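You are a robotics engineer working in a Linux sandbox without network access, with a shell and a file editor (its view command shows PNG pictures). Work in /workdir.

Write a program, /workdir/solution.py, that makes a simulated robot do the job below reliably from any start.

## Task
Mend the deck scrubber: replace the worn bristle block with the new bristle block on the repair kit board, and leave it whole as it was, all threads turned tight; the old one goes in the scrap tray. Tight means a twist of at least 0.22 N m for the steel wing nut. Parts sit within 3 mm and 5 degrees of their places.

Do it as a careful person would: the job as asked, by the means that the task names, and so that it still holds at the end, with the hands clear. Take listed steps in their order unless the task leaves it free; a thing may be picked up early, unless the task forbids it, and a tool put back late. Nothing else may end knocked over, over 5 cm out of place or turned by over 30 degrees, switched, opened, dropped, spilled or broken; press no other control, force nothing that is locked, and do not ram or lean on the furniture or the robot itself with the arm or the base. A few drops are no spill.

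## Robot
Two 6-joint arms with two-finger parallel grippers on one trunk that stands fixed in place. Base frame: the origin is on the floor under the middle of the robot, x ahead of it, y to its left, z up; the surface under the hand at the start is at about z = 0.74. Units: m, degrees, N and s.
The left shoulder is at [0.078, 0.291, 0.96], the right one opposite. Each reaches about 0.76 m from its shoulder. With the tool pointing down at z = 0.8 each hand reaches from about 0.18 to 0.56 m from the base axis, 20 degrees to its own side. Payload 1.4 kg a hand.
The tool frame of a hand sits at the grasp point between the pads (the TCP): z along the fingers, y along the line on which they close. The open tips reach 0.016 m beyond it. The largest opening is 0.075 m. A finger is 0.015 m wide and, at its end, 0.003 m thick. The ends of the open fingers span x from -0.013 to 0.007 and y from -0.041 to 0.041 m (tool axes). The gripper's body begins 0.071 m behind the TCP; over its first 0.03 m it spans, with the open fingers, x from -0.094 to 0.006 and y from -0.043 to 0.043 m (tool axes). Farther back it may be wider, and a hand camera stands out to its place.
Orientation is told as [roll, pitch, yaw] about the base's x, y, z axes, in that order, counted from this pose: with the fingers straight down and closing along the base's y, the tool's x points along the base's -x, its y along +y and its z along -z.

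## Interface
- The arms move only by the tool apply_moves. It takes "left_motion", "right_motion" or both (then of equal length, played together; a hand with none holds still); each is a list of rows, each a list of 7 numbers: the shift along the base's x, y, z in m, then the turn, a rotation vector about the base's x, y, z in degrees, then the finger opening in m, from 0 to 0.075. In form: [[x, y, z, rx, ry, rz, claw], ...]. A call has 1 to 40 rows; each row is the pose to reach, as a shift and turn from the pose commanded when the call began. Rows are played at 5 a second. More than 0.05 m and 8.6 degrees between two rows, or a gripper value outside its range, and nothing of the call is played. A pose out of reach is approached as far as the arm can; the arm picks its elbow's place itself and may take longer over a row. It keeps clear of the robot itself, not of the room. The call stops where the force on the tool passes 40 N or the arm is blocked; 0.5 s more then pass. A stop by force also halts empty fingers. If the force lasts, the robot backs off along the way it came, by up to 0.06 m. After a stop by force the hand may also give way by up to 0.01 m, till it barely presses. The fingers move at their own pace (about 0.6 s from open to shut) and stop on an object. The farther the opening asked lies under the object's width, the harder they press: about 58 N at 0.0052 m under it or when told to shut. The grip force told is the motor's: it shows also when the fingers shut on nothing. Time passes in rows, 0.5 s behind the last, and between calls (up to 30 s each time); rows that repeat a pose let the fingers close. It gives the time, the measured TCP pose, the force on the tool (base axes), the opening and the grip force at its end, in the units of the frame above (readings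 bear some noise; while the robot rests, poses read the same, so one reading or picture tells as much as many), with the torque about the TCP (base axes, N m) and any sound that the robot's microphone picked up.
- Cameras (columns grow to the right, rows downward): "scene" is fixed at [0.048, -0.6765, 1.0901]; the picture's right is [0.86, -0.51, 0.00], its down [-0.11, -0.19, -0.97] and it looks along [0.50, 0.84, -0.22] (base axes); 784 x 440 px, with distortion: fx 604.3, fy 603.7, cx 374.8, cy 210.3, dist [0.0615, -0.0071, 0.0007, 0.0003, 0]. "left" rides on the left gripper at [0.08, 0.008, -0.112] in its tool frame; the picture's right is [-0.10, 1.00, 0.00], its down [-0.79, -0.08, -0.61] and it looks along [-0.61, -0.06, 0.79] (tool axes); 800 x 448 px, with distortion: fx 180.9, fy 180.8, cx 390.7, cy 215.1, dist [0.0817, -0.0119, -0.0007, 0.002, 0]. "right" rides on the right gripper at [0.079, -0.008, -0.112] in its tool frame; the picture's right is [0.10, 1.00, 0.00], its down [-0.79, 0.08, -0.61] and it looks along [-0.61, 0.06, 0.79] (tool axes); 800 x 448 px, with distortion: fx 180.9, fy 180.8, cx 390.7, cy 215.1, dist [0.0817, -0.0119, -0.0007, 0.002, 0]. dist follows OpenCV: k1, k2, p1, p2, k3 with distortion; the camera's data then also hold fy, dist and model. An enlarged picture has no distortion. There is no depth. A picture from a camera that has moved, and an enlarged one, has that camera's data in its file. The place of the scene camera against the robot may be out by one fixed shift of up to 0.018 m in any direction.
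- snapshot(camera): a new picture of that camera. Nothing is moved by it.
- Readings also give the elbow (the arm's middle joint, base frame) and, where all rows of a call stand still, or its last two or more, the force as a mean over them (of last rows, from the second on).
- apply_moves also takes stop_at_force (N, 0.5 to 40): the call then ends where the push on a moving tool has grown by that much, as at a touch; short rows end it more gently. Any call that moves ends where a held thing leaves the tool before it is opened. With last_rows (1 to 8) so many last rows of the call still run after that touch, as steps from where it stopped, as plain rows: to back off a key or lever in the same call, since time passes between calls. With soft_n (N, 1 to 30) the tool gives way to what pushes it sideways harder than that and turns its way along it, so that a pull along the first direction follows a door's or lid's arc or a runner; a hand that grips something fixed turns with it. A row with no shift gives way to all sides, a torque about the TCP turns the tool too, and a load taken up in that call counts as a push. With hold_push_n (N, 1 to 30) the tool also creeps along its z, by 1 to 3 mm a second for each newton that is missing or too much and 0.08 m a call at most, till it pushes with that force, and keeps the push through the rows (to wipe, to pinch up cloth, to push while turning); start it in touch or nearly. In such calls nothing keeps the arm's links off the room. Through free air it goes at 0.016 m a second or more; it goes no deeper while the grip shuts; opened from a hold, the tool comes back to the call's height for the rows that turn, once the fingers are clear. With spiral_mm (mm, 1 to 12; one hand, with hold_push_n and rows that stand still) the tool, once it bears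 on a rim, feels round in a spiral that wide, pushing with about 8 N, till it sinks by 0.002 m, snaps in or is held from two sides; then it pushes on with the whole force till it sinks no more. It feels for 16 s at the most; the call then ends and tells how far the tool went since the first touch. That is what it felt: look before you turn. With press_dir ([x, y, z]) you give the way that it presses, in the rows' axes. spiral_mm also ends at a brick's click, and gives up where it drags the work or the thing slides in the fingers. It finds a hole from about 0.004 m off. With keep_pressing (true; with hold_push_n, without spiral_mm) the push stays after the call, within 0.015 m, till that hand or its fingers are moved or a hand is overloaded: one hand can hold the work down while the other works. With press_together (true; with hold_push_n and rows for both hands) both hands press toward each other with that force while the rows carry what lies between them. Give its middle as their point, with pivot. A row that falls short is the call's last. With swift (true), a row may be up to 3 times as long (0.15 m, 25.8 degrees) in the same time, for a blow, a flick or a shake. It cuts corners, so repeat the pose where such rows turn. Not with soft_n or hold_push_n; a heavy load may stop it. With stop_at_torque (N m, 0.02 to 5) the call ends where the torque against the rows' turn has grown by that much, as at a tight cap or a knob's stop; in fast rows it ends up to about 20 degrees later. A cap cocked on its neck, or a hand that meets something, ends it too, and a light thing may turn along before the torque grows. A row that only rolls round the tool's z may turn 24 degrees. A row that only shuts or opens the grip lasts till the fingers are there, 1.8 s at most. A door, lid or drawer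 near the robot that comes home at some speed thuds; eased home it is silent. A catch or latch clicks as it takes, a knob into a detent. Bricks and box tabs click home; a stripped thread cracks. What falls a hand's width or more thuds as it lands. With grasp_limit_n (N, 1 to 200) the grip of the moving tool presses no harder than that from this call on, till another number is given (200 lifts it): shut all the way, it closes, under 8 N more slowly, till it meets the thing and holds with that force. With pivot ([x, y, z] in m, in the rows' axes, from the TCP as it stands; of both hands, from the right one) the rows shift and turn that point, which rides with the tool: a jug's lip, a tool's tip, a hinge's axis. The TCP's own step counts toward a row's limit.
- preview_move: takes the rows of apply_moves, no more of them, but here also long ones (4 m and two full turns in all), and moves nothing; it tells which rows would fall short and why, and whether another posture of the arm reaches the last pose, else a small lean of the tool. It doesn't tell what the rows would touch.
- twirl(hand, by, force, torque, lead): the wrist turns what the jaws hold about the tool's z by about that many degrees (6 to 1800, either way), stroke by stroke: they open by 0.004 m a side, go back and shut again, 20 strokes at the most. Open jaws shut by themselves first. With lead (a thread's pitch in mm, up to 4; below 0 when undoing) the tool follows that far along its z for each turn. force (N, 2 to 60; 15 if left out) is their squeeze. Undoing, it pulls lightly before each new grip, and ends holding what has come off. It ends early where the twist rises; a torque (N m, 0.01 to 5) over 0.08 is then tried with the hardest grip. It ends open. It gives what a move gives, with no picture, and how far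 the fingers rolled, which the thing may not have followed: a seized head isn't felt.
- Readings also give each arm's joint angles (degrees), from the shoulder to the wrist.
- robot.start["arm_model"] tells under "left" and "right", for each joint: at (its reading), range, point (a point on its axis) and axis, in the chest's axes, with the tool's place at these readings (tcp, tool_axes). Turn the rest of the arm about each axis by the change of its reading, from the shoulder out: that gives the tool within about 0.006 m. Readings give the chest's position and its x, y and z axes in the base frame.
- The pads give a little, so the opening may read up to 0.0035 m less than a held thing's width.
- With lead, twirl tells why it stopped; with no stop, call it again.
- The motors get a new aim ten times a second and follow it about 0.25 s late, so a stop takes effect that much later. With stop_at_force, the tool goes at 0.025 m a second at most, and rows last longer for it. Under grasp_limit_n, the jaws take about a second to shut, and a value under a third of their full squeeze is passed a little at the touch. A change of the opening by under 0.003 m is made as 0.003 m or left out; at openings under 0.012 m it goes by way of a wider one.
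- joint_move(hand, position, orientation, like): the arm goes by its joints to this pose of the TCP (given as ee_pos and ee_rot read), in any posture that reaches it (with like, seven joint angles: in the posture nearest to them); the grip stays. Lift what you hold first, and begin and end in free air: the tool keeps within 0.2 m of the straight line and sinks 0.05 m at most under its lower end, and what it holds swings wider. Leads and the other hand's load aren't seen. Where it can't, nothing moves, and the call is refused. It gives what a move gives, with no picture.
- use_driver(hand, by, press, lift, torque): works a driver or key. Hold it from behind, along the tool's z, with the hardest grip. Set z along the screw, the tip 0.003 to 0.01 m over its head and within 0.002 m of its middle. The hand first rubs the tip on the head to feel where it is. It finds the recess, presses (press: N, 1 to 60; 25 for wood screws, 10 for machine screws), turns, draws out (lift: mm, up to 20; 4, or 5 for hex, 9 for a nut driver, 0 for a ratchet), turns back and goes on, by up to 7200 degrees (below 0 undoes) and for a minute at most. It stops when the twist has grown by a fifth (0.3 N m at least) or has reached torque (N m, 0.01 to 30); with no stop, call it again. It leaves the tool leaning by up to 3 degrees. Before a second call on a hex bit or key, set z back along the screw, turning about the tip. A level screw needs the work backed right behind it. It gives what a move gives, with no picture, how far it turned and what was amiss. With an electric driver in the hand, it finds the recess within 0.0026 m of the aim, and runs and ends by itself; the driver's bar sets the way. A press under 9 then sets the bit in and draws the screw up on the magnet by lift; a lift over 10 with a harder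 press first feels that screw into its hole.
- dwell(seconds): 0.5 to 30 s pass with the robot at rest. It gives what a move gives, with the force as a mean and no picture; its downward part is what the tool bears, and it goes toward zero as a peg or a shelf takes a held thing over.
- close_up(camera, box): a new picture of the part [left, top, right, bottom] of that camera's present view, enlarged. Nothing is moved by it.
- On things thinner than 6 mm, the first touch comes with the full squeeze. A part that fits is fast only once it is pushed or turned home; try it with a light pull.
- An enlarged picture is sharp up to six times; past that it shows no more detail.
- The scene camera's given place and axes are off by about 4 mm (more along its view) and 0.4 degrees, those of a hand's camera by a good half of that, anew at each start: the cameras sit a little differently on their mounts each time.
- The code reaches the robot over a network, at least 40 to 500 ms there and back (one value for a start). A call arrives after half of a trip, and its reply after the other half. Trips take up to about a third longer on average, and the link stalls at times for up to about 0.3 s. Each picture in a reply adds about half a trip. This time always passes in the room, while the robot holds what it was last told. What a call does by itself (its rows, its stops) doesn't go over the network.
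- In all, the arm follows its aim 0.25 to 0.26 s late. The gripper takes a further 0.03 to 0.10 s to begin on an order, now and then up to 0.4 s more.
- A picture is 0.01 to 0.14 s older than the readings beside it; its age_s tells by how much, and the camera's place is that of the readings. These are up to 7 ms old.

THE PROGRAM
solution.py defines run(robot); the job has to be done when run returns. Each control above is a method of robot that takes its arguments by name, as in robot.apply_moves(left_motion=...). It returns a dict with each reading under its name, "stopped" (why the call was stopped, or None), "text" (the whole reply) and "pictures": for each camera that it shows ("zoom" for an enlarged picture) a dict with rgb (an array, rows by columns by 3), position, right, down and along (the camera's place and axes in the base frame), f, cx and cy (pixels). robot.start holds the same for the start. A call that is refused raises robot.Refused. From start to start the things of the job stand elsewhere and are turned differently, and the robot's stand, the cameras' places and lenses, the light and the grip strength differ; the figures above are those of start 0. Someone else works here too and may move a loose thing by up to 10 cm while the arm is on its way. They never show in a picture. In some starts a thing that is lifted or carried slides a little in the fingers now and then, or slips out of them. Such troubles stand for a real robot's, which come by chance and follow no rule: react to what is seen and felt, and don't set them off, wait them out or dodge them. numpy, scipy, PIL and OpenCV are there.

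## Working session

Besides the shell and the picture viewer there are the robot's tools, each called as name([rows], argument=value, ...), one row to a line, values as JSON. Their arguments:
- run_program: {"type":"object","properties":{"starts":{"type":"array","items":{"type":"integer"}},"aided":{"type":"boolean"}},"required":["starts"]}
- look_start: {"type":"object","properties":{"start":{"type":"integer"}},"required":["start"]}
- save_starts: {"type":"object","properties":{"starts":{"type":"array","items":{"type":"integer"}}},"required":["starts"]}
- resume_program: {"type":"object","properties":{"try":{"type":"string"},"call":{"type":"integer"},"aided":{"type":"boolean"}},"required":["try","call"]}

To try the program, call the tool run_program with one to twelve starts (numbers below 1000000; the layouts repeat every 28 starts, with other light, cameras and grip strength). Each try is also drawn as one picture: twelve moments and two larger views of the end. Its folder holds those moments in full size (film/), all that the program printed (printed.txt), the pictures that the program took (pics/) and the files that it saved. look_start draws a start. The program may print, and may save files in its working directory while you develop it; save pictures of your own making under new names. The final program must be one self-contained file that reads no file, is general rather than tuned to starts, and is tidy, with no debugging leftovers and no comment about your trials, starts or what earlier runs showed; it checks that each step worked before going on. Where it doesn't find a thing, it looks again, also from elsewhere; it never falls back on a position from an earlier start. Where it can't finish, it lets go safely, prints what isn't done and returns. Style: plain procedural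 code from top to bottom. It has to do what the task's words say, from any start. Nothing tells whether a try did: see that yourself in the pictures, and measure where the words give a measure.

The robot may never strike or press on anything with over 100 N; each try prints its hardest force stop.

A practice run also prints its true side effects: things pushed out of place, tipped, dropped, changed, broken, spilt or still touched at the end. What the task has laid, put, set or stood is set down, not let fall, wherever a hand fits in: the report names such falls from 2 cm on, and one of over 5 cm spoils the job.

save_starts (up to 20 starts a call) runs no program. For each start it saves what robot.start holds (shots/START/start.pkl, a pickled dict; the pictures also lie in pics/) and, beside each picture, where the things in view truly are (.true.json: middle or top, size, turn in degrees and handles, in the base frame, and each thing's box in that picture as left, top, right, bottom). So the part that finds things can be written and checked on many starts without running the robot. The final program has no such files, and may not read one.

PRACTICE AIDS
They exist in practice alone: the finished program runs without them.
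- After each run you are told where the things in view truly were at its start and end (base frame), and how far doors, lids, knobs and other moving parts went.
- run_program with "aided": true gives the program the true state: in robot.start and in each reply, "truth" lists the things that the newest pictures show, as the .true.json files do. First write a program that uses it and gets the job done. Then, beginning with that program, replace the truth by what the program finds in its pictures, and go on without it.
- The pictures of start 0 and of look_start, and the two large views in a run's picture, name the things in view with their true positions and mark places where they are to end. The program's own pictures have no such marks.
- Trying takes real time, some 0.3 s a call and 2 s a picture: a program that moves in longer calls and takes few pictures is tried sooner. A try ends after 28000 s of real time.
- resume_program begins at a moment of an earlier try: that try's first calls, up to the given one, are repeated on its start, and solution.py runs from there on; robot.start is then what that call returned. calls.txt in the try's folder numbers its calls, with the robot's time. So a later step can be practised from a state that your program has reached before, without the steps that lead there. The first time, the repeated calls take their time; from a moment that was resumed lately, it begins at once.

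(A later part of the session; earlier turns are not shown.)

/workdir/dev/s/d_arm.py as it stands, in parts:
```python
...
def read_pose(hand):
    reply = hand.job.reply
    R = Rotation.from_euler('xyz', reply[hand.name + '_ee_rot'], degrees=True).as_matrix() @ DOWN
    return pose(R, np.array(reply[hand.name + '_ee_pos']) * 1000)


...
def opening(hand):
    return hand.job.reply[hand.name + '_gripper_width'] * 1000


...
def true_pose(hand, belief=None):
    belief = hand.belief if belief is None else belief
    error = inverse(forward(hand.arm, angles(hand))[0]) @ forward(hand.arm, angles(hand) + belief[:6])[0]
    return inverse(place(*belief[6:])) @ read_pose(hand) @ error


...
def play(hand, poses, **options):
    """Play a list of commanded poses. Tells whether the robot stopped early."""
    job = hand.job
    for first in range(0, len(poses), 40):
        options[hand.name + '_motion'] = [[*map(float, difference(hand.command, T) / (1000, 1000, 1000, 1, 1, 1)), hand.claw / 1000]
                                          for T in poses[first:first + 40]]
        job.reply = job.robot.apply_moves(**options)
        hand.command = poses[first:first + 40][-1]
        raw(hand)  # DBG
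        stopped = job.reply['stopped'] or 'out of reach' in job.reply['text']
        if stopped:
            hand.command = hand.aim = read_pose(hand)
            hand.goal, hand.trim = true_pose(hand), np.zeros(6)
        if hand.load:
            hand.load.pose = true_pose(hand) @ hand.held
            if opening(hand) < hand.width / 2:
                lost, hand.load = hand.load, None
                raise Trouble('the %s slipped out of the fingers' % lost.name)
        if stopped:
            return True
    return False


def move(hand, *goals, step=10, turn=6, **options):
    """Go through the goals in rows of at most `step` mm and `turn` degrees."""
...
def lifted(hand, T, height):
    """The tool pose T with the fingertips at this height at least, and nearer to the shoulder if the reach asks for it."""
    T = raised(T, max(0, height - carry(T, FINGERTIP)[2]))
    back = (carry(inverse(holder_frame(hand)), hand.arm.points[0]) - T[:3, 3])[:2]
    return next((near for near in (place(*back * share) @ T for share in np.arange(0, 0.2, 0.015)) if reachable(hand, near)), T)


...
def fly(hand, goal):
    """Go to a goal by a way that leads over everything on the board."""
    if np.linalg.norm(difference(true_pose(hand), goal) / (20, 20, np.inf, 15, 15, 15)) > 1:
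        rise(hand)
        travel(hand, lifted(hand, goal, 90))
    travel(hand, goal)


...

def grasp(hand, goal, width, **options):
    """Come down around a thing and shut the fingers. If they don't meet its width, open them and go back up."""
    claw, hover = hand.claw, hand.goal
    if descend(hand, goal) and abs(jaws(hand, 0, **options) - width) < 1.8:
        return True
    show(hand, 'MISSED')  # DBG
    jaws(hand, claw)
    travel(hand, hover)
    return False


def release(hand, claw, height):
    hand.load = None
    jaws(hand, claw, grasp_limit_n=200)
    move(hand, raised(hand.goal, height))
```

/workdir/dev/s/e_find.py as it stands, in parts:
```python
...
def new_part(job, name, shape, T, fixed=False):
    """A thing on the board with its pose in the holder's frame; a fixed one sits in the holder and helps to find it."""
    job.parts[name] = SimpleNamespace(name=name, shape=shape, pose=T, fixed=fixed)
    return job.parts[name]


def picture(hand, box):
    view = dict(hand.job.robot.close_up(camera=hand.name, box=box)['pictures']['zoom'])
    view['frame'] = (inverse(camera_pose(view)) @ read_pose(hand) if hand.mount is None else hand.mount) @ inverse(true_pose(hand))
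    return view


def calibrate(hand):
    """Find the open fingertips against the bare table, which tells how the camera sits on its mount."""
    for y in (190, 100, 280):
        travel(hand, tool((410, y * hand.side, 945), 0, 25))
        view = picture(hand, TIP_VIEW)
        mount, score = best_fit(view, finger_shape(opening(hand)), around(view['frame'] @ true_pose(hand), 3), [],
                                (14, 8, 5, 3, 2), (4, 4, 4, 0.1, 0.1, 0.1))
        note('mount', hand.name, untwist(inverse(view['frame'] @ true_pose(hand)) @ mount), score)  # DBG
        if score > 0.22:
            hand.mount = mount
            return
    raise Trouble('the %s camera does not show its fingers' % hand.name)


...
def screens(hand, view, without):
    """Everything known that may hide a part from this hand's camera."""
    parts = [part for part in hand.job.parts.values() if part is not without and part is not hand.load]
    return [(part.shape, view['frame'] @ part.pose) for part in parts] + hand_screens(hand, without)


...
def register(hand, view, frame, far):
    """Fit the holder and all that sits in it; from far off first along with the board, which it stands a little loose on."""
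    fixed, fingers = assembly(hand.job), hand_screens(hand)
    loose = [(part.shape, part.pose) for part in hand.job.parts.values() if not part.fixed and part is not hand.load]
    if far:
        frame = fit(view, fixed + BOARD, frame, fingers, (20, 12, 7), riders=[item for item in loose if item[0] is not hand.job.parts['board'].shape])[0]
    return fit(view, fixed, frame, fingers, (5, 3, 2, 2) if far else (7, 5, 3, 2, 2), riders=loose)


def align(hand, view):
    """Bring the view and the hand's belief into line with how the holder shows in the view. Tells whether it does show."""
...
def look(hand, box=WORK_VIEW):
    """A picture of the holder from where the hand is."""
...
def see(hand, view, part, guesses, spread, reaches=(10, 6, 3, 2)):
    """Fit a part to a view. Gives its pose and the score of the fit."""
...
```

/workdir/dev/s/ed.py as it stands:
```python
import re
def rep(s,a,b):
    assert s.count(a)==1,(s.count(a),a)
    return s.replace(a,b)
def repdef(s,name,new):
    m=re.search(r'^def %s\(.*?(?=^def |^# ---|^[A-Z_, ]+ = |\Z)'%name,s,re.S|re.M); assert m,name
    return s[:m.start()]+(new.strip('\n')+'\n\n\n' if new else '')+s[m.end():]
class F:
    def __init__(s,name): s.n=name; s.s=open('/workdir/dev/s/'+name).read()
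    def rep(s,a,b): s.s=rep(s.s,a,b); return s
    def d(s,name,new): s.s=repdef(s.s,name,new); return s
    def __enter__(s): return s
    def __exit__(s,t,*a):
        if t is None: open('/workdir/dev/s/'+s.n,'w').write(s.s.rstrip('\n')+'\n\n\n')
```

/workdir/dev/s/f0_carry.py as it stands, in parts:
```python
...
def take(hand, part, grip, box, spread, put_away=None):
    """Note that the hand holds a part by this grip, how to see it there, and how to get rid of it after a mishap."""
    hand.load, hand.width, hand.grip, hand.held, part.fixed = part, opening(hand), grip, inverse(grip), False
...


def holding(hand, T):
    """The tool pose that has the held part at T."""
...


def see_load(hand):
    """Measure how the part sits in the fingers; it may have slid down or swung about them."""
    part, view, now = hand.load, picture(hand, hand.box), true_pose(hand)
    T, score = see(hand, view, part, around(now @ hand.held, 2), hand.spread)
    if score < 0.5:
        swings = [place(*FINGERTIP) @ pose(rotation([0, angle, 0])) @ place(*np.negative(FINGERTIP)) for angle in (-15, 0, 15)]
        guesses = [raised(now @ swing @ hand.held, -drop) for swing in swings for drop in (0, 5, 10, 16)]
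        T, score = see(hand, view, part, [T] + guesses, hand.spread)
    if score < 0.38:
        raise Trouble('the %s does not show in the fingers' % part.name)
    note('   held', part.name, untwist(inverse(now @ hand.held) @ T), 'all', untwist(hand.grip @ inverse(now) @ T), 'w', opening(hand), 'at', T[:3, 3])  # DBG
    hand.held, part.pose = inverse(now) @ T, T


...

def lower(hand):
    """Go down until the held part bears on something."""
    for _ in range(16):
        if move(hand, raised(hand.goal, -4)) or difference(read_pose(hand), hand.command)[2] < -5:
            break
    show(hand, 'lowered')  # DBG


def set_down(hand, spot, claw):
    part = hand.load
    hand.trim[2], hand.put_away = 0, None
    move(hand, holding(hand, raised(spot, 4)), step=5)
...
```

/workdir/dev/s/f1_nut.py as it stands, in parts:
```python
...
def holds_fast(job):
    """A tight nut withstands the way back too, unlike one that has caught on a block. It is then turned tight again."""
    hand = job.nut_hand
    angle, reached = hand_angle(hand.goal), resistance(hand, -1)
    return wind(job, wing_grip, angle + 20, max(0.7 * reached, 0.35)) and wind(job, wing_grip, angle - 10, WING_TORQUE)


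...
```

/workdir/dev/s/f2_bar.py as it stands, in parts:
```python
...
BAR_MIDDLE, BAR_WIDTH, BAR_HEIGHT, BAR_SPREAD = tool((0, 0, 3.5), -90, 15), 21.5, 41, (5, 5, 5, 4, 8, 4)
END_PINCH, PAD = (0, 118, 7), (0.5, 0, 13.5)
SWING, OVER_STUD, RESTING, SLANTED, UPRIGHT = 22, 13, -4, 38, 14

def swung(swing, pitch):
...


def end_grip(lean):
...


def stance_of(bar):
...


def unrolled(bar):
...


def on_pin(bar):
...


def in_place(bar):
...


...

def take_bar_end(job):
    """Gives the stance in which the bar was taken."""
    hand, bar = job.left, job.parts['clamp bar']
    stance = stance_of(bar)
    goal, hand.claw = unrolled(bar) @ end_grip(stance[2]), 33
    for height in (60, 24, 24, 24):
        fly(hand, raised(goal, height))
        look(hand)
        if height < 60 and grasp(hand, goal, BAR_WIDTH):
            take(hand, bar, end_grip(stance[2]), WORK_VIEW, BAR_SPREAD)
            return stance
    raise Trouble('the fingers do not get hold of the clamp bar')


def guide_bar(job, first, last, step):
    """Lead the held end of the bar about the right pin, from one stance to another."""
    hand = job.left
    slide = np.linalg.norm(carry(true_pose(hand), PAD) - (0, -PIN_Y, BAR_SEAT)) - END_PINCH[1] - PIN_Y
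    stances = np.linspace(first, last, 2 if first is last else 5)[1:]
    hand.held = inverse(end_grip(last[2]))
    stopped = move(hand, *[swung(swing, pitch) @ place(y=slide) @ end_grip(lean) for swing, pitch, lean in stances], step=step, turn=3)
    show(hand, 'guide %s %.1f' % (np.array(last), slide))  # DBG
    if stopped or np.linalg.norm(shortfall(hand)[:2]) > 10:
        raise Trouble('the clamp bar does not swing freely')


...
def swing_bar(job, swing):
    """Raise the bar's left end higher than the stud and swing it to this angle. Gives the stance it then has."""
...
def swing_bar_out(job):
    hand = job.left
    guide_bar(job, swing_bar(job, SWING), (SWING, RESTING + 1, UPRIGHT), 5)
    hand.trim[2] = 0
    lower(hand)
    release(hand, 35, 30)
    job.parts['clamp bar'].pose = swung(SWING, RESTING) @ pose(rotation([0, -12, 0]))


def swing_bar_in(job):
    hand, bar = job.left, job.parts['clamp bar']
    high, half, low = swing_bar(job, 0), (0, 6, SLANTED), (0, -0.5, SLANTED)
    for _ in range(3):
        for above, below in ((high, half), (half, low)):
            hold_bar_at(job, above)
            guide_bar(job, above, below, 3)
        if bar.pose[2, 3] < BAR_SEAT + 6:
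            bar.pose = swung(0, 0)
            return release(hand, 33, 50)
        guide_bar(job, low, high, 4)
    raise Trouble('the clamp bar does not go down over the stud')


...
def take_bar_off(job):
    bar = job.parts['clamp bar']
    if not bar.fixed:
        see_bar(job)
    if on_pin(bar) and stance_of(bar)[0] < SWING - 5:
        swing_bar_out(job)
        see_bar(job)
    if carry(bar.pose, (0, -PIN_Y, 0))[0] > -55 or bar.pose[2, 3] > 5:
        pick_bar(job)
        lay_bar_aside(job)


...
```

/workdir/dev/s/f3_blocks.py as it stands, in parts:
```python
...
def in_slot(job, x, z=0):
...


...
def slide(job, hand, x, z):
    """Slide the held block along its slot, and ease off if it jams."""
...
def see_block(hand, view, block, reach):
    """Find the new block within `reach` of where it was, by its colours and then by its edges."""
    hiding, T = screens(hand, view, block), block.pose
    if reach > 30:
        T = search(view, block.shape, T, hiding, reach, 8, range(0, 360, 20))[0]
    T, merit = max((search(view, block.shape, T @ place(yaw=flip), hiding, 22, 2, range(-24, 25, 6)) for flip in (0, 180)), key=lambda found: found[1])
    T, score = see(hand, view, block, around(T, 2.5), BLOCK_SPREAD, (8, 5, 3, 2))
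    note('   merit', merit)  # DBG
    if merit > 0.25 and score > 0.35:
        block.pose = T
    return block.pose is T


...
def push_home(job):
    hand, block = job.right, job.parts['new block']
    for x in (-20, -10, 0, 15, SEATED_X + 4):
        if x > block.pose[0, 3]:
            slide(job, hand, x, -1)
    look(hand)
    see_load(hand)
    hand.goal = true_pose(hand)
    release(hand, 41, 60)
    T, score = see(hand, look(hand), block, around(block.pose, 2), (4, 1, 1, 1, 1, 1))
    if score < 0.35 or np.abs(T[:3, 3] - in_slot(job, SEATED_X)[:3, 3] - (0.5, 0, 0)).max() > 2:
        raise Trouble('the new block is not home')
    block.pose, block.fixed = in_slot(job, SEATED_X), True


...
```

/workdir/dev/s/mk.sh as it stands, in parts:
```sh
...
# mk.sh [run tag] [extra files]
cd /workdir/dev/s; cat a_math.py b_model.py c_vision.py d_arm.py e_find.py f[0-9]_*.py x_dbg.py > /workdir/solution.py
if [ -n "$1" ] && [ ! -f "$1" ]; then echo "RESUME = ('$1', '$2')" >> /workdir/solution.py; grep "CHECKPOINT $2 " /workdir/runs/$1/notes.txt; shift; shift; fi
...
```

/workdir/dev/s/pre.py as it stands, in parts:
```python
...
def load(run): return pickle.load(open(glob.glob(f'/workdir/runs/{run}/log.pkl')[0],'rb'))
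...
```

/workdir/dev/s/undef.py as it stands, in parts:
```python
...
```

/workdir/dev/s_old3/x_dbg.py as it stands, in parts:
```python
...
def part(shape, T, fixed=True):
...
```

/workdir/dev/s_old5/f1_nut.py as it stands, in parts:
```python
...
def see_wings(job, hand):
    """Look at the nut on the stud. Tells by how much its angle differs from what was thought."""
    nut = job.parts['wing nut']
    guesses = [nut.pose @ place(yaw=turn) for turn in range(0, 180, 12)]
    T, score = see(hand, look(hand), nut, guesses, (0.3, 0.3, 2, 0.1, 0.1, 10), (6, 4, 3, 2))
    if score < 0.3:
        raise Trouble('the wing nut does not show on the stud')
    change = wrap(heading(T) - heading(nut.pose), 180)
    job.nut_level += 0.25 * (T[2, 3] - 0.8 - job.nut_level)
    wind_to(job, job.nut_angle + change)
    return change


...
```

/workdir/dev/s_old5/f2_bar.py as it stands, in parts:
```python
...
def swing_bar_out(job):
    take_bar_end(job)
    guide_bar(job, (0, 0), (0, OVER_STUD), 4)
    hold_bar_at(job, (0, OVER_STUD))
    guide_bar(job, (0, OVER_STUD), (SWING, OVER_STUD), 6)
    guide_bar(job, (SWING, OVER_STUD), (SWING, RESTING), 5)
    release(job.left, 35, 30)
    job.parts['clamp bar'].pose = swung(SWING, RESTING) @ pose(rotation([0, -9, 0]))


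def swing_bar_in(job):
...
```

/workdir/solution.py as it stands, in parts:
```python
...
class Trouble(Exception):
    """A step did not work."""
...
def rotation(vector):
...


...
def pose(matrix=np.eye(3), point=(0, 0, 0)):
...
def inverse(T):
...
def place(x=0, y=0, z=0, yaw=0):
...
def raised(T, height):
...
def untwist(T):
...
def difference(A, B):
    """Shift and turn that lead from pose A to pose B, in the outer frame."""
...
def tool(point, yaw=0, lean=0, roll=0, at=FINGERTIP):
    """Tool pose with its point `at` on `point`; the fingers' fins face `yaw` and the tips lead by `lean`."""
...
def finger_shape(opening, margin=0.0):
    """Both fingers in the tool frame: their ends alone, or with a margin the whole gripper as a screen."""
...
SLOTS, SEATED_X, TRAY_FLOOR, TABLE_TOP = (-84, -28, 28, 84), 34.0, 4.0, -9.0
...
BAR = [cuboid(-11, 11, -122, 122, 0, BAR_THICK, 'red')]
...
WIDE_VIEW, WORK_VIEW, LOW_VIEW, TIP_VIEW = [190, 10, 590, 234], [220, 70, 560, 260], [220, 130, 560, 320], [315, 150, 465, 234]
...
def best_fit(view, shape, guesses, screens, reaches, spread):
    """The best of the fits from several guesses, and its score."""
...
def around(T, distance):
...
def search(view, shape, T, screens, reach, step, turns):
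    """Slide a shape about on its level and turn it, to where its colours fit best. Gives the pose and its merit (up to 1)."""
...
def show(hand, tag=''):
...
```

```bash
cd /workdir/dev/s && python3 - <<'EOF'
exec(open('/workdir/dev/s/ed.py').read())
with F('e_find.py') as f:
    f.rep("""        mount, score = best_fit(view, finger_shape(opening(hand)), around(view['frame'] @ true_pose(hand), 3), [],
                                (14, 8, 5, 3, 2), (4, 4, 4, 0.1, 0.1, 0.1))""",
"""        guesses = [guess for distance in (4, 8) for guess in around(view['frame'] @ true_pose(hand), distance)]
        mount, score = best_fit(view, finger_shape(opening(hand)), guesses, [], (40, 24, 14, 8, 5, 3, 2), (4, 4, 4, 0.1, 0.1, 0.1))""")
    f.rep("if score > 0.22:","if score > 0.24:")
    f.rep("shape=shape, pose=T, fixed=fixed)","shape=shape, pose=T, fixed=fixed, lost=False)")
    f.rep("def picture(hand, box):",'''def lose(part, what):
    part.lost, part.fixed = True, False
    return Trouble('the %s %s' % (part.name, what))


def picture(hand, box):''')
    f.rep("if part is not without and part is not hand.load]","if part is not without and part is not hand.load and not part.lost]")
    f.rep("if not part.fixed and part is not hand.load]","if not (part.fixed or part.lost or part is hand.load)]")
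with F('d_arm.py') as f:
    f.rep("raise Trouble('the %s slipped out of the fingers' % lost.name)","raise lose(lost, 'slipped out of the fingers')")
with F('f0_carry.py') as f:
    f.rep("""    if score < 0.38:
        raise Trouble('the %s does not show in the fingers' % part.name)
""","""    if score < 0.3:
        raise Trouble('the %s does not show in the fingers' % part.name)
""")
    f.rep("""'at', T[:3, 3])  # DBG
    hand.held, part.pose = inverse(now) @ T, T""","""'at', T[:3, 3], score)  # DBG
    if score > 0.43:
        hand.held = inverse(now) @ T
    part.pose = now @ hand.held""")
    f.d('lower','''
def lower(hand):
    """Go down until the held part bears on something."""
    pushes = []
    for _ in range(22):
        stopped = move(hand, raised(hand.goal, -3))
        pushes.append(hand.job.reply[hand.name + '_ft_force'][2])
        if stopped or pushes[-1] > max(pushes[0], 0) + 7 or difference(read_pose(hand), hand.command)[2] < -5:
            break
    show(hand, 'lowered %s' % pushes)  # DBG
''')
    f.rep("""        if hand.load:
            lower(hand)
    hand.load = None""","""        if hand.load:
            hand.load.lost, hand.trim[2] = True, 0
            lower(hand)
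    hand.load = None""")
with F('f1_nut.py') as f:
    f.rep("angle + 20, max(0.7","angle + 27, max(0.7")
with F('f2_bar.py') as f:
    f.rep("SWING, OVER_STUD, RESTING, SLANTED, UPRIGHT = 22, 13, -4, 38, 14","SWING, OVER_STUD, RESTING, SLANTED, UPRIGHT = 20, 13, -3.5, 38, 20")
    f.d('see_bar','''
def note_bar(bar, T):
    bar.pose, bar.lost = T @ place(yaw=180 * (T[1, 1] < 0)), False
    bar.fixed = in_place(bar)
    if bar.fixed:
        bar.pose = swung(0, 0)


def see_bar(job, height=70):
    hand, bar = job.left, job.parts['clamp bar']
    bar.fixed = False
    fly(hand, lifted(hand, raised(unrolled(bar) @ BAR_MIDDLE, height), 0))
    T, score = see(hand, look(hand), bar, around(bar.pose, 5), BAR_SPREAD, (14, 8, 5, 3, 2))
    if score < 0.55:
        raise lose(bar, 'is not where it was')
    note_bar(bar, T)


def find_bar(job):
    hand, bar = job.left, job.parts['clamp bar']
    for x, y in ((-30, 0), (-60, 70), (-30, -70)):
        fly(hand, lifted(hand, tool((x, y, 150), -90, 20), 0))
        view = picture(hand, WIDE_VIEW)
        align(hand, view)
        hiding, guesses = screens(hand, view, bar), []
        for height in (0, 15, 30):
            T = search(view, BAR, place(x, y, height), hiding, 150, 6, range(-90, 90, 6))[0]
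            T = search(view, BAR, T, hiding, 12, 2, range(-6, 7, 2))[0]
            guesses += [T @ pose(rotation([pitch, 0, 0])) for pitch in (-8, 0, 8)]
        T, score = see(hand, view, bar, guesses, (10, 10, 15, 8, 10, 5), (14, 8, 5, 3, 2))
        if score > 0.5:
            return note_bar(bar, T)
    raise Trouble('the clamp bar is nowhere to be seen')
''')
    f.d('take_bar_end','''
def take_bar_end(job):
    """Take the bar's end so lightly that its other end stays down. Gives the stance in which it was taken."""
    hand, bar = job.left, job.parts['clamp bar']
    stance = stance_of(bar)
    goal, hand.claw = raised(unrolled(bar) @ end_grip(stance[2]), 0 if bar.fixed else -1 - 11 * abs(bar.pose[2, 0])), 33
    for height in (60, 24, 24, 24):
        fly(hand, raised(goal, height))
        look(hand)
        if height < 60 and grasp(hand, goal, BAR_WIDTH, grasp_limit_n=22):
            show(hand, 'bar end %s' % untwist(bar.pose))  # DBG
            take(hand, bar, end_grip(stance[2]), WORK_VIEW, BAR_SPREAD)
            return stance
    raise Trouble('the fingers do not get hold of the clamp bar')
''')
    f.rep("place(y=slide)","place(y=np.clip(slide, -3, 2))")
    f.rep("""high, half, low = swing_bar(job, 0), (0, 6, SLANTED), (0, -0.5, SLANTED)""","""high, half, low = swing_bar(job, 0), (0, 6, SLANTED), (0, -0.8, SLANTED)""")
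    f.rep("return release(hand, 33, 50)","return release(hand, 30, 50)")
    f.rep("""    if not bar.fixed:
        see_bar(job)
""","""    if bar.lost:
        find_bar(job)
    if not bar.fixed:
        see_bar(job)
""")
    f.rep("""    bar = job.parts['clamp bar']
    see_bar(job)
    if not on_pin(bar):""","""    bar = job.parts['clamp bar']
    if bar.lost:
        find_bar(job)
    see_bar(job)
    if not on_pin(bar):""")
    f.rep("pose(rotation([0, -12, 0]))\n\n","pose(rotation([0, -9, 0]))\n\n").rep("pose(rotation([0, -12, 0]))\n","pose(rotation([0, -9, 0]))\n")
    f.rep("stance_of(bar)[0] < SWING - 5","stance_of(bar)[0] < SWING - 3")
with F('f3_blocks.py') as f:
    f.rep("""    for x in (-20, -10, 0, 15, SEATED_X + 4):
        if x > block.pose[0, 3]:
            slide(job, hand, x, -1)
""","""    for x in (-20, -10, 0, 15, 30):
        if x > block.pose[0, 3]:
            slide(job, hand, x, -1)
    move(hand, holding(hand, in_slot(job, SEATED_X + 10, -1)), step=4)
    show(hand, 'home')  # DBG
""")
    f.rep("        block.pose = T\n    return block.pose is T","        block.pose, block.lost = T, False\n    return block.pose is T")
    f.rep("block.pose, block.fixed = in_slot(job, SEATED_X), True","block.pose, block.fixed, block.lost = in_slot(job, SEATED_X), True, False")
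EOF
./mk.sh; python3 undef.py /workdir/solution.py; grep -n "grasp_limit" /workdir/solution.py | cut -c1-150
```

```text
undefined {}
unused ['scene_shot', 'tru', 'TABLE_TOP']
twice []
601:    jaws(hand, claw, grasp_limit_n=200)
826:        jaws(hand, min(opening(hand) + 10, 75), grasp_limit_n=200)
1132:        if height < 60 and grasp(hand, goal, BAR_WIDTH, grasp_limit_n=22):
1301:        if height < 60 and grasp(hand, block.pose @ grip, BLOCK_WIDTH, grasp_limit_n=18):
1325:    jaws(hand, 0, grasp_limit_n=200)
1477:    jaws(hand, 0, grasp_limit_n=15)
```

```bash
cd /workdir/dev/s && python3 - <<'EOF'
exec(open('/workdir/dev/s/ed.py').read())
with F('d_arm.py') as f:
    f.rep("def grasp(hand, goal, width, **options):","def grasp(hand, goal, width, force=200):").rep("jaws(hand, 0, **options) - width","jaws(hand, 0, force) - width")
    f.d('jaws','''
def jaws(hand, claw, force=200):
    hand.claw = claw
    play(hand, [hand.command] * 3, grasp_limit_n=force)
    return opening(hand)
''')
    f.rep("jaws(hand, claw, grasp_limit_n=200)","jaws(hand, claw)")
with F('f0_carry.py') as f: f.rep(", grasp_limit_n=200)",")")
with F('f2_bar.py') as f: f.rep("grasp_limit_n=22","22")
with F('f3_blocks.py') as f: f.rep("grasp_limit_n=18","18").rep(", grasp_limit_n=200)",")").rep("grasp_limit_n=15","15")
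EOF
./mk.sh; python3 undef.py /workdir/solution.py
```

```text
undefined {}
unused ['scene_shot', 'tru', 'TABLE_TOP']
twice []
```

run_program(starts=[3,4,5,6,12,14,15,17,19,20,21,24])

```text
start 3: the program ran to its end; ended at 800 s after 567 calls; force stops 0; side effects: none; picture: runs/037_start3/film.png
truly, at the start (base frame, m): bristle block middle [0.407, 0.102, 0.787], turned -45.0 degrees; bristle block middle [0.447, 0.062, 0.787], turned -45.0 degrees; bristle block middle [0.623, -0.164, 0.775], turned 2.0 degrees; bristle block middle [0.526, -0.017, 0.787], turned -45.0 degrees; clamp bar middle [0.443, 0.018, 0.772], turned -45.0 degrees; steel wing nut middle [0.443, 0.018, 0.788], turned -45.0 degrees; worn bristle block middle [0.486, 0.022, 0.778], turned -45.0 degrees; scrap top [0.297, 0.205, 0.753], turned -45.0 degrees; scrap tray middle [0.297, 0.205, 0.763], turned -45.0 degrees; scrubber holder middle [0.458, 0.034, 0.769], turned -45.0 degrees; repair kit board middle [0.453, 0.028, 0.747], turned -45.0 degrees
truly, at the end (base frame, m): bristle block middle [0.406, 0.101, 0.787], turned -45.0 degrees; bristle block middle [0.446, 0.061, 0.787], turned -46.0 degrees; bristle block middle [0.485, 0.022, 0.787], turned -45.0 degrees; bristle block middle [0.525, -0.018, 0.787], turned -45.0 degrees; clamp bar middle [0.421, -0.011, 0.767], turned -27.0 degrees; steel wing nut middle [0.381, 0.041, 0.771], turned 135.0 degrees; worn bristle block middle [0.295, 0.205, 0.77], turned -46.0 degrees; scrap top [0.297, 0.205, 0.753], turned -45.0 degrees; scrubber holder middle [0.457, 0.033, 0.769], turned -45.0 degrees; repair kit board middle [0.452, 0.028, 0.747], turned -45.0 degrees; scrap tray middle [0.297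, 0.205, 0.763], turned -45.0 degrees
Not done: the fingers do not get hold of the clamp bar

start 4: the program ran to its end; ended at 1159 s after 744 calls; force stops 0; side effects: none; picture: runs/037_start4/film.png
truly, at the start (base frame, m): bristle block middle [0.407, 0.101, 0.787], turned -45.0 degrees; bristle block middle [0.447, 0.062, 0.787], turned -45.0 degrees; bristle block middle [0.594, -0.132, 0.775], turned 170.0 degrees; bristle block middle [0.526, -0.017, 0.787], turned -45.0 degrees; clamp bar middle [0.443, 0.018, 0.772], turned -45.0 degrees; steel wing nut middle [0.443, 0.018, 0.788], turned -45.0 degrees; worn bristle block middle [0.486, 0.022, 0.778], turned -45.0 degrees; scrap top [0.297, 0.205, 0.753], turned -45.0 degrees; scrap tray middle [0.297, 0.205, 0.763], turned -45.0 degrees; scrubber holder middle [0.458, 0.033, 0.769], turned -45.0 degrees; repair kit board middle [0.453, 0.028, 0.747], turned -45.0 degrees
truly, at the end (base frame, m): bristle block middle [0.408, 0.102, 0.787], turned -45.0 degrees; bristle block middle [0.447, 0.062, 0.787], turned -46.0 degrees; bristle block middle [0.487, 0.021, 0.787], turned -45.0 degrees; bristle block middle [0.526, -0.018, 0.787], turned -46.0 degrees; clamp bar middle [0.443, 0.017, 0.772], turned -46.0 degrees; steel wing nut middle [0.443, 0.018, 0.788], turned 45.0 degrees; worn bristle block middle [0.296, 0.207, 0.77], turned -46.0 degrees; scrap top [0.297, 0.205, 0.753], turned -45.0 degrees; scrap tray middle [0.297, 0.205, 0.763], turned -45.0 degrees; scrubber holder middle [0.458, 0.033, 0.769], turned -45.0 degrees; repair kit board middle [0.453, 0.028, 0.747], turned -45.0 degrees

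start 5: the program ran to its end; ended at 1175 s after 702 calls; force stops 0; side effects: none; picture: runs/037_start5/film.png
truly, at the start (base frame, m): bristle block middle [0.407, 0.101, 0.787], turned -45.0 degrees; bristle block middle [0.447, 0.062, 0.787], turned -45.0 degrees; bristle block middle [0.581, -0.135, 0.775], turned -85.0 degrees; bristle block middle [0.526, -0.017, 0.787], turned -45.0 degrees; clamp bar middle [0.443, 0.018, 0.772], turned -45.0 degrees; steel wing nut middle [0.443, 0.018, 0.788], turned -45.0 degrees; worn bristle block middle [0.486, 0.022, 0.778], turned -45.0 degrees; scrap top [0.297, 0.205, 0.753], turned -45.0 degrees; scrap tray middle [0.297, 0.205, 0.763], turned -45.0 degrees; scrubber holder middle [0.458, 0.033, 0.769], turned -45.0 degrees; repair kit board middle [0.453, 0.028, 0.747], turned -45.0 degrees
truly, at the end (base frame, m): bristle block middle [0.408, 0.102, 0.787], turned -45.0 degrees; bristle block middle [0.446, 0.062, 0.787], turned -46.0 degrees; bristle block middle [0.487, 0.021, 0.787], turned -45.0 degrees; bristle block middle [0.526, -0.018, 0.787], turned -45.0 degrees; clamp bar middle [0.443, 0.017, 0.772], turned -46.0 degrees; steel wing nut middle [0.443, 0.018, 0.788], turned 47.0 degrees; worn bristle block middle [0.291, 0.204, 0.77], turned -45.0 degrees; scrap top [0.297, 0.205, 0.753], turned -45.0 degrees; scrap tray middle [0.297, 0.205, 0.763], turned -45.0 degrees; scrubber holder middle [0.458, 0.033, 0.769], turned -45.0 degrees; repair kit board middle [0.453, 0.028, 0.747], turned -45.0 degrees

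start 6: the program ran to its end; ended at 1220 s after 704 calls; force stops 0; side effects: none; picture: runs/037_start6/film.png
truly, at the start (base frame, m): bristle block middle [0.51, 0.134, 0.787], turned -90.0 degrees; bristle block middle [0.51, 0.078, 0.787], turned -90.0 degrees; bristle block middle [0.569, -0.179, 0.775], turned 136.0 degrees; bristle block middle [0.51, -0.034, 0.787], turned -90.0 degrees; clamp bar middle [0.476, 0.05, 0.772], turned -90.0 degrees; steel wing nut middle [0.476, 0.05, 0.788], turned -90.0 degrees; worn bristle block middle [0.51, 0.022, 0.778], turned -90.0 degrees; scrap top [0.505, 0.285, 0.753], turned -90.0 degrees; scrubber holder middle [0.497, 0.05, 0.769], turned -90.0 degrees; repair kit board middle [0.49, 0.05, 0.747], turned -90.0 degrees; scrap tray middle [0.505, 0.285, 0.763], turned -90.0 degrees
truly, at the end (base frame, m): bristle block middle [0.51, 0.134, 0.787], turned -90.0 degrees; bristle block middle [0.509, 0.079, 0.787], turned -91.0 degrees; bristle block middle [0.509, 0.022, 0.787], turned -90.0 degrees; bristle block middle [0.509, -0.034, 0.787], turned -90.0 degrees; clamp bar middle [0.475, 0.05, 0.772], turned -90.0 degrees; steel wing nut middle [0.476, 0.051, 0.788], turned 8.0 degrees; worn bristle block middle [0.503, 0.281, 0.77], turned -93.0 degrees; scrap top [0.505, 0.285, 0.753], turned -90.0 degrees; scrap tray middle [0.505, 0.285, 0.763], turned -90.0 degrees; blue work t-shirt middle [0.457, -0.553, 0.784], its own corners (two of the hem, then the upper outer ends) [[0.466, -0.647, 0.743], [0.439, -0.543, 0.742], [0.586, -0.634, 0.752], [0.398, -0.622, 0.741]], the middle of its top edge [0.49, -0.443, 0.745], 12% lying open; scrubber holder middle [0.497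, 0.05, 0.769], turned -91.0 degrees; repair kit board middle [0.49, 0.05, 0.747], turned -90.0 degrees

start 12: the program ran to its end; ended at 1074 s after 736 calls; force stops 0; side effects: none; picture: runs/037_start12/film.png
truly, at the start (base frame, m): bristle block middle [0.51, 0.134, 0.787], turned -90.0 degrees; bristle block middle [0.51, 0.078, 0.787], turned -90.0 degrees; bristle block middle [0.518, -0.201, 0.775], turned 115.0 degrees; bristle block middle [0.51, -0.034, 0.787], turned -90.0 degrees; clamp bar middle [0.476, 0.05, 0.772], turned -90.0 degrees; steel wing nut middle [0.476, 0.05, 0.788], turned -90.0 degrees; worn bristle block middle [0.51, 0.022, 0.778], turned -90.0 degrees; scrap top [0.505, 0.285, 0.753], turned -90.0 degrees; scrubber holder middle [0.497, 0.05, 0.769], turned -90.0 degrees; repair kit board middle [0.49, 0.05, 0.747], turned -90.0 degrees; scrap tray middle [0.505, 0.285, 0.763], turned -90.0 degrees
truly, at the end (base frame, m): bristle block middle [0.511, 0.134, 0.787], turned -90.0 degrees; bristle block middle [0.51, 0.079, 0.787], turned -91.0 degrees; bristle block middle [0.51, 0.022, 0.787], turned -90.0 degrees; bristle block middle [0.509, -0.034, 0.787], turned -90.0 degrees; clamp bar middle [0.477, 0.05, 0.772], turned -91.0 degrees; steel wing nut middle [0.476, 0.051, 0.788], turned 13.0 degrees; worn bristle block middle [0.503, 0.279, 0.77], turned -93.0 degrees; scrap top [0.505, 0.285, 0.753], turned -90.0 degrees; scrap tray middle [0.505, 0.285, 0.763], turned -90.0 degrees; blue work t-shirt middle [0.457, -0.553, 0.784], its own corners (two of the hem, then the upper outer ends) [[0.466, -0.647, 0.743], [0.439, -0.543, 0.742], [0.586, -0.634, 0.752], [0.398, -0.622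, 0.741]], the middle of its top edge [0.49, -0.443, 0.745], 12% lying open; scrubber holder middle [0.498, 0.05, 0.769], turned -90.0 degrees; repair kit board middle [0.49, 0.05, 0.747], turned -90.0 degrees

start 14: the program ran to its end; ended at 819 s after 616 calls; force stops 0; side effects: none; picture: runs/037_start14/film.png
truly, at the start (base frame, m): bristle block middle [0.51, 0.134, 0.787], turned -90.0 degrees; bristle block middle [0.51, 0.078, 0.787], turned -90.0 degrees; bristle block middle [0.559, -0.199, 0.775], turned 172.0 degrees; bristle block middle [0.51, -0.034, 0.787], turned -90.0 degrees; clamp bar middle [0.476, 0.05, 0.772], turned -90.0 degrees; steel wing nut middle [0.476, 0.05, 0.788], turned -90.0 degrees; worn bristle block middle [0.51, 0.022, 0.778], turned -90.0 degrees; scrap top [0.505, 0.285, 0.753], turned -90.0 degrees; scrubber holder middle [0.497, 0.05, 0.769], turned -90.0 degrees; repair kit board middle [0.49, 0.05, 0.747], turned -90.0 degrees; scrap tray middle [0.505, 0.285, 0.763], turned -90.0 degrees
truly, at the end (base frame, m): bristle block middle [0.508, 0.133, 0.787], turned -90.0 degrees; bristle block middle [0.509, 0.078, 0.787], turned -90.0 degrees; bristle block middle [0.507, 0.021, 0.787], turned -90.0 degrees; bristle block middle [0.509, -0.035, 0.787], turned -90.0 degrees; clamp bar middle [0.44, 0.044, 0.767], turned -72.0 degrees; steel wing nut middle [0.448, 0.109, 0.771], turned 90.0 degrees; worn bristle block middle [0.506, 0.285, 0.77], turned -87.0 degrees; scrap top [0.505, 0.285, 0.753], turned -90.0 degrees; scrubber holder middle [0.496, 0.049, 0.769], turned -90.0 degrees; repair kit board middle [0.49, 0.05, 0.747], turned -90.0 degrees; scrap tray middle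 [0.505, 0.285, 0.763], turned -90.0 degrees; blue work t-shirt middle [0.457, -0.553, 0.784], its own corners (two of the hem, then the upper outer ends) [[0.466, -0.647, 0.743], [0.439, -0.543, 0.742], [0.586, -0.634, 0.752], [0.398, -0.622, 0.741]], the middle of its top edge [0.49, -0.443, 0.745], 12% lying open
Not done: the fingers do not get hold of the clamp bar

start 15: the program ran to its end; ended at 1053 s after 724 calls; force stops 0; side effects: none; picture: runs/037_start15/film.png
truly, at the start (base frame, m): bristle block middle [0.51, 0.134, 0.787], turned -90.0 degrees; bristle block middle [0.51, 0.078, 0.787], turned -90.0 degrees; bristle block middle [0.589, -0.181, 0.775], turned 32.0 degrees; bristle block middle [0.51, -0.034, 0.787], turned -90.0 degrees; clamp bar middle [0.476, 0.05, 0.772], turned -90.0 degrees; steel wing nut middle [0.476, 0.05, 0.788], turned -90.0 degrees; worn bristle block middle [0.51, 0.022, 0.778], turned -90.0 degrees; scrap top [0.505, 0.285, 0.753], turned -90.0 degrees; scrap tray middle [0.505, 0.285, 0.763], turned -90.0 degrees; scrubber holder middle [0.497, 0.05, 0.769], turned -90.0 degrees; repair kit board middle [0.49, 0.05, 0.747], turned -90.0 degrees
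truly, at the end (base frame, m): bristle block middle [0.51, 0.134, 0.787], turned -90.0 degrees; bristle block middle [0.509, 0.078, 0.787], turned -91.0 degrees; bristle block middle [0.509, 0.021, 0.787], turned -91.0 degrees; bristle block middle [0.509, -0.034, 0.787], turned -90.0 degrees; clamp bar middle [0.476, 0.049, 0.772], turned -91.0 degrees; steel wing nut middle [0.476, 0.05, 0.788], turned -11.0 degrees; worn bristle block middle [0.503, 0.285, 0.77], turned -86.0 degrees; scrap top [0.505, 0.285, 0.753], turned -90.0 degrees; scrap tray middle [0.505, 0.285, 0.763], turned -90.0 degrees; blue work t-shirt middle [0.457, -0.553, 0.784], its own corners (two of the hem, then the upper outer ends) [[0.466, -0.647, 0.743], [0.439, -0.543, 0.742], [0.586, -0.634, 0.752], [0.398, -0.622, 0.741]], the middle of its top edge [0.49, -0.443, 0.745], 12% lying open; scrubber holder middle [0.497, 0.05, 0.769], turned -90.0 degrees; repair kit board middle [0.49, 0.05, 0.747], turned -90.0 degrees

start 17: the program ran to its end; ended at 508 s after 323 calls; force stops 0; side effects: none; picture: runs/037_start17/film.png
truly, at the start (base frame, m): bristle block middle [0.407, 0.102, 0.787], turned -45.0 degrees; bristle block middle [0.447, 0.062, 0.787], turned -45.0 degrees; bristle block middle [0.589, -0.146, 0.775], turned -10.0 degrees; bristle block middle [0.526, -0.017, 0.787], turned -45.0 degrees; clamp bar middle [0.443, 0.018, 0.772], turned -45.0 degrees; steel wing nut middle [0.443, 0.018, 0.788], turned -45.0 degrees; worn bristle block middle [0.486, 0.022, 0.778], turned -45.0 degrees; scrap top [0.297, 0.205, 0.753], turned -45.0 degrees; scrap tray middle [0.297, 0.205, 0.763], turned -45.0 degrees; scrubber holder middle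 [0.458, 0.034, 0.769], turned -45.0 degrees; repair kit board middle [0.453, 0.028, 0.747], turned -45.0 degrees
truly, at the end (base frame, m): bristle block middle [0.406, 0.101, 0.787], turned -45.0 degrees; bristle block middle [0.446, 0.061, 0.787], turned -46.0 degrees; bristle block middle [0.589, -0.146, 0.775], turned -10.0 degrees; bristle block middle [0.525, -0.018, 0.787], turned -45.0 degrees; clamp bar middle [0.393, -0.034, 0.754], turned -41.0 degrees; steel wing nut middle [0.382, 0.042, 0.771], turned 135.0 degrees; worn bristle block middle [0.486, 0.021, 0.778], turned -45.0 degrees; scrap top [0.297, 0.205, 0.753], turned -45.0 degrees; scrubber holder middle [0.457, 0.033, 0.769], turned -45.0 degrees; repair kit board middle [0.452, 0.028, 0.747], turned -45.0 degrees; scrap tray middle [0.297, 0.205, 0.763], turned -45.0 degrees
Not done: the clamp bar is not where it was

start 19: the program ran to its end; ended at 4533 s after 3492 calls; force stops 0; side effects: none; picture: runs/037_start19/film.png
truly, at the start (base frame, m): bristle block middle [0.51, 0.134, 0.787], turned -90.0 degrees; bristle block middle [0.51, 0.078, 0.787], turned -90.0 degrees; bristle block middle [0.587, -0.182, 0.775], turned 62.0 degrees; bristle block middle [0.51, -0.034, 0.787], turned -90.0 degrees; clamp bar middle [0.476, 0.05, 0.772], turned -90.0 degrees; steel wing nut middle [0.476, 0.05, 0.788], turned -90.0 degrees; worn bristle block middle [0.51, 0.022, 0.778], turned -90.0 degrees; scrap top [0.505, 0.285, 0.753], turned -90.0 degrees; scrap tray middle [0.505, 0.285, 0.763], turned -90.0 degrees; scrubber holder middle [0.497, 0.05, 0.769], turned -90.0 degrees; repair kit board middle [0.49, 0.05, 0.747], turned -90.0 degrees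; blue work t-shirt middle [0.457, -0.553, 0.784], its own corners (two of the hem, then the upper outer ends) [[0.466, -0.647, 0.743], [0.439, -0.543, 0.742], [0.586, -0.634, 0.752], [0.398, -0.622, 0.741]], the middle of its top edge [0.49, -0.443, 0.745], 12% lying open
truly, at the end (base frame, m): bristle block middle [0.506, 0.129, 0.787], turned -87.0 degrees; bristle block middle [0.506, 0.073, 0.787], turned -89.0 degrees; bristle block middle [0.593, -0.184, 0.775], turned 63.0 degrees; bristle block middle [0.511, -0.039, 0.787], turned -87.0 degrees; clamp bar middle [0.475, 0.044, 0.772], turned -88.0 degrees; steel wing nut middle [0.475, 0.044, 0.788], turned 39.0 degrees; worn bristle block middle [0.51, 0.016, 0.778], turned -87.0 degrees; scrap top [0.498, 0.28, 0.753], turned -88.0 degrees; scrubber holder middle [0.497, 0.044, 0.769], turned -88.0 degrees; repair kit board middle [0.489, 0.045, 0.747], turned -88.0 degrees; scrap tray middle [0.498, 0.28, 0.763], turned -88.0 degrees; blue work t-shirt middle [0.457, -0.553, 0.784], its own corners (two of the hem, then the upper outer ends) [[0.466, -0.647, 0.743], [0.439, -0.543, 0.742], [0.586, -0.634, 0.752], [0.398, -0.622, 0.741]], the middle of its top edge [0.49, -0.443, 0.745], 12% lying open
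Not done: the wing nut does not come loose

start 20: the program ran to its end; ended at 1540 s after 886 calls; force stops 0; side effects: none; picture: runs/037_start20/film.png
truly, at the start (base frame, m): bristle block middle [0.407, 0.101, 0.787], turned -45.0 degrees; bristle block middle [0.447, 0.062, 0.787], turned -45.0 degrees; bristle block middle [0.551, -0.124, 0.775], turned -136.0 degrees; bristle block middle [0.526, -0.017, 0.787], turned -45.0 degrees; clamp bar middle [0.443, 0.018, 0.772], turned -45.0 degrees; steel wing nut middle [0.443, 0.018, 0.788], turned -45.0 degrees; worn bristle block middle [0.486, 0.022, 0.778], turned -45.0 degrees; scrap top [0.297, 0.205, 0.753], turned -45.0 degrees; scrap tray middle [0.297, 0.205, 0.763], turned -45.0 degrees; scrubber holder middle [0.458, 0.033, 0.769], turned -45.0 degrees; repair kit board middle [0.453, 0.028, 0.747], turned -45.0 degrees
truly, at the end (base frame, m): bristle block middle [0.408, 0.102, 0.787], turned -46.0 degrees; bristle block middle [0.446, 0.063, 0.787], turned -46.0 degrees; bristle block middle [0.487, 0.022, 0.787], turned -45.0 degrees; bristle block middle [0.526, -0.017, 0.787], turned -46.0 degrees; clamp bar middle [0.443, 0.018, 0.772], turned -45.0 degrees; steel wing nut middle [0.442, 0.019, 0.788], turned 53.0 degrees; worn bristle block middle [0.298, 0.208, 0.77], turned -42.0 degrees; scrap top [0.297, 0.205, 0.753], turned -45.0 degrees; scrap tray middle [0.297, 0.205, 0.763], turned -45.0 degrees; scrubber holder middle [0.458, 0.034, 0.769], turned -46.0 degrees; repair kit board middle [0.453, 0.029, 0.747], turned -45.0 degrees

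start 21: the program ran to its end; ended at 680 s after 506 calls; force stops 0; side effects: none; picture: runs/037_start21/film.png
truly, at the start (base frame, m): bristle block middle [0.51, 0.134, 0.787], turned -90.0 degrees; bristle block middle [0.51, 0.078, 0.787], turned -90.0 degrees; bristle block middle [0.562, -0.224, 0.775], turned 55.0 degrees; bristle block middle [0.51, -0.034, 0.787], turned -90.0 degrees; clamp bar middle [0.476, 0.05, 0.772], turned -90.0 degrees; steel wing nut middle [0.476, 0.05, 0.788], turned -90.0 degrees; worn bristle block middle [0.51, 0.022, 0.778], turned -90.0 degrees; scrap top [0.505, 0.285, 0.753], turned -90.0 degrees; scrap tray middle [0.505, 0.285, 0.763], turned -90.0 degrees; scrubber holder middle [0.497, 0.05, 0.769], turned -90.0 degrees; repair kit board middle [0.49, 0.05, 0.747], turned -90.0 degrees
truly, at the end (base frame, m): bristle block middle [0.508, 0.13, 0.788], turned -90.0 degrees; bristle block middle [0.508, 0.074, 0.79], turned -91.0 degrees; bristle block middle [0.51, 0.018, 0.791], turned -89.0 degrees; bristle block middle [0.509, -0.038, 0.793], turned -89.0 degrees; clamp bar middle [0.399, 0.047, 0.754], turned -90.0 degrees; steel wing nut middle [0.451, 0.106, 0.773], turned 91.0 degrees; worn bristle block middle [0.506, 0.283, 0.77], turned -90.0 degrees; scrap top [0.505, 0.285, 0.753], turned -90.0 degrees; scrubber holder middle [0.497, 0.046, 0.772], turned -90.0 degrees; repair kit board middle [0.49, 0.05, 0.747], turned -90.0 degrees; scrap tray middle [0.505, 0.285, 0.763], turned -90.0 degrees
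Not done: the right hand has lost sight of the holder

start 24: the program ran to its end; ended at 1183 s after 844 calls; force stops 0; side effects: none; picture: runs/037_start24/film.png
truly, at the start (base frame, m): bristle block middle [0.407, 0.101, 0.787], turned -45.0 degrees; bristle block middle [0.447, 0.062, 0.787], turned -45.0 degrees; bristle block middle [0.56, -0.122, 0.775], turned -150.0 degrees; bristle block middle [0.526, -0.017, 0.787], turned -45.0 degrees; clamp bar middle [0.443, 0.018, 0.772], turned -45.0 degrees; steel wing nut middle [0.443, 0.018, 0.788], turned -45.0 degrees; worn bristle block middle [0.486, 0.022, 0.778], turned -45.0 degrees; scrap top [0.297, 0.205, 0.753], turned -45.0 degrees; scrap tray middle [0.297, 0.205, 0.763], turned -45.0 degrees; scrubber holder middle [0.458, 0.033, 0.769], turned -45.0 degrees; repair kit board middle [0.453, 0.028, 0.747], turned -45.0 degrees
truly, at the end (base frame, m): bristle block middle [0.408, 0.102, 0.787], turned -46.0 degrees; bristle block middle [0.447, 0.063, 0.787], turned -46.0 degrees; bristle block middle [0.487, 0.022, 0.787], turned -45.0 degrees; bristle block middle [0.526, -0.017, 0.787], turned -45.0 degrees; clamp bar middle [0.443, 0.018, 0.772], turned -45.0 degrees; steel wing nut middle [0.443, 0.019, 0.788], turned 57.0 degrees; worn bristle block middle [0.292, 0.213, 0.77], turned -49.0 degrees; scrap top [0.298, 0.206, 0.753], turned -45.0 degrees; scrap tray middle [0.298, 0.206, 0.763], turned -45.0 degrees; scrubber holder middle [0.458, 0.034, 0.769], turned -45.0 degrees; repair kit board middle [0.453, 0.029, 0.747], turned -45.0 degrees
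```

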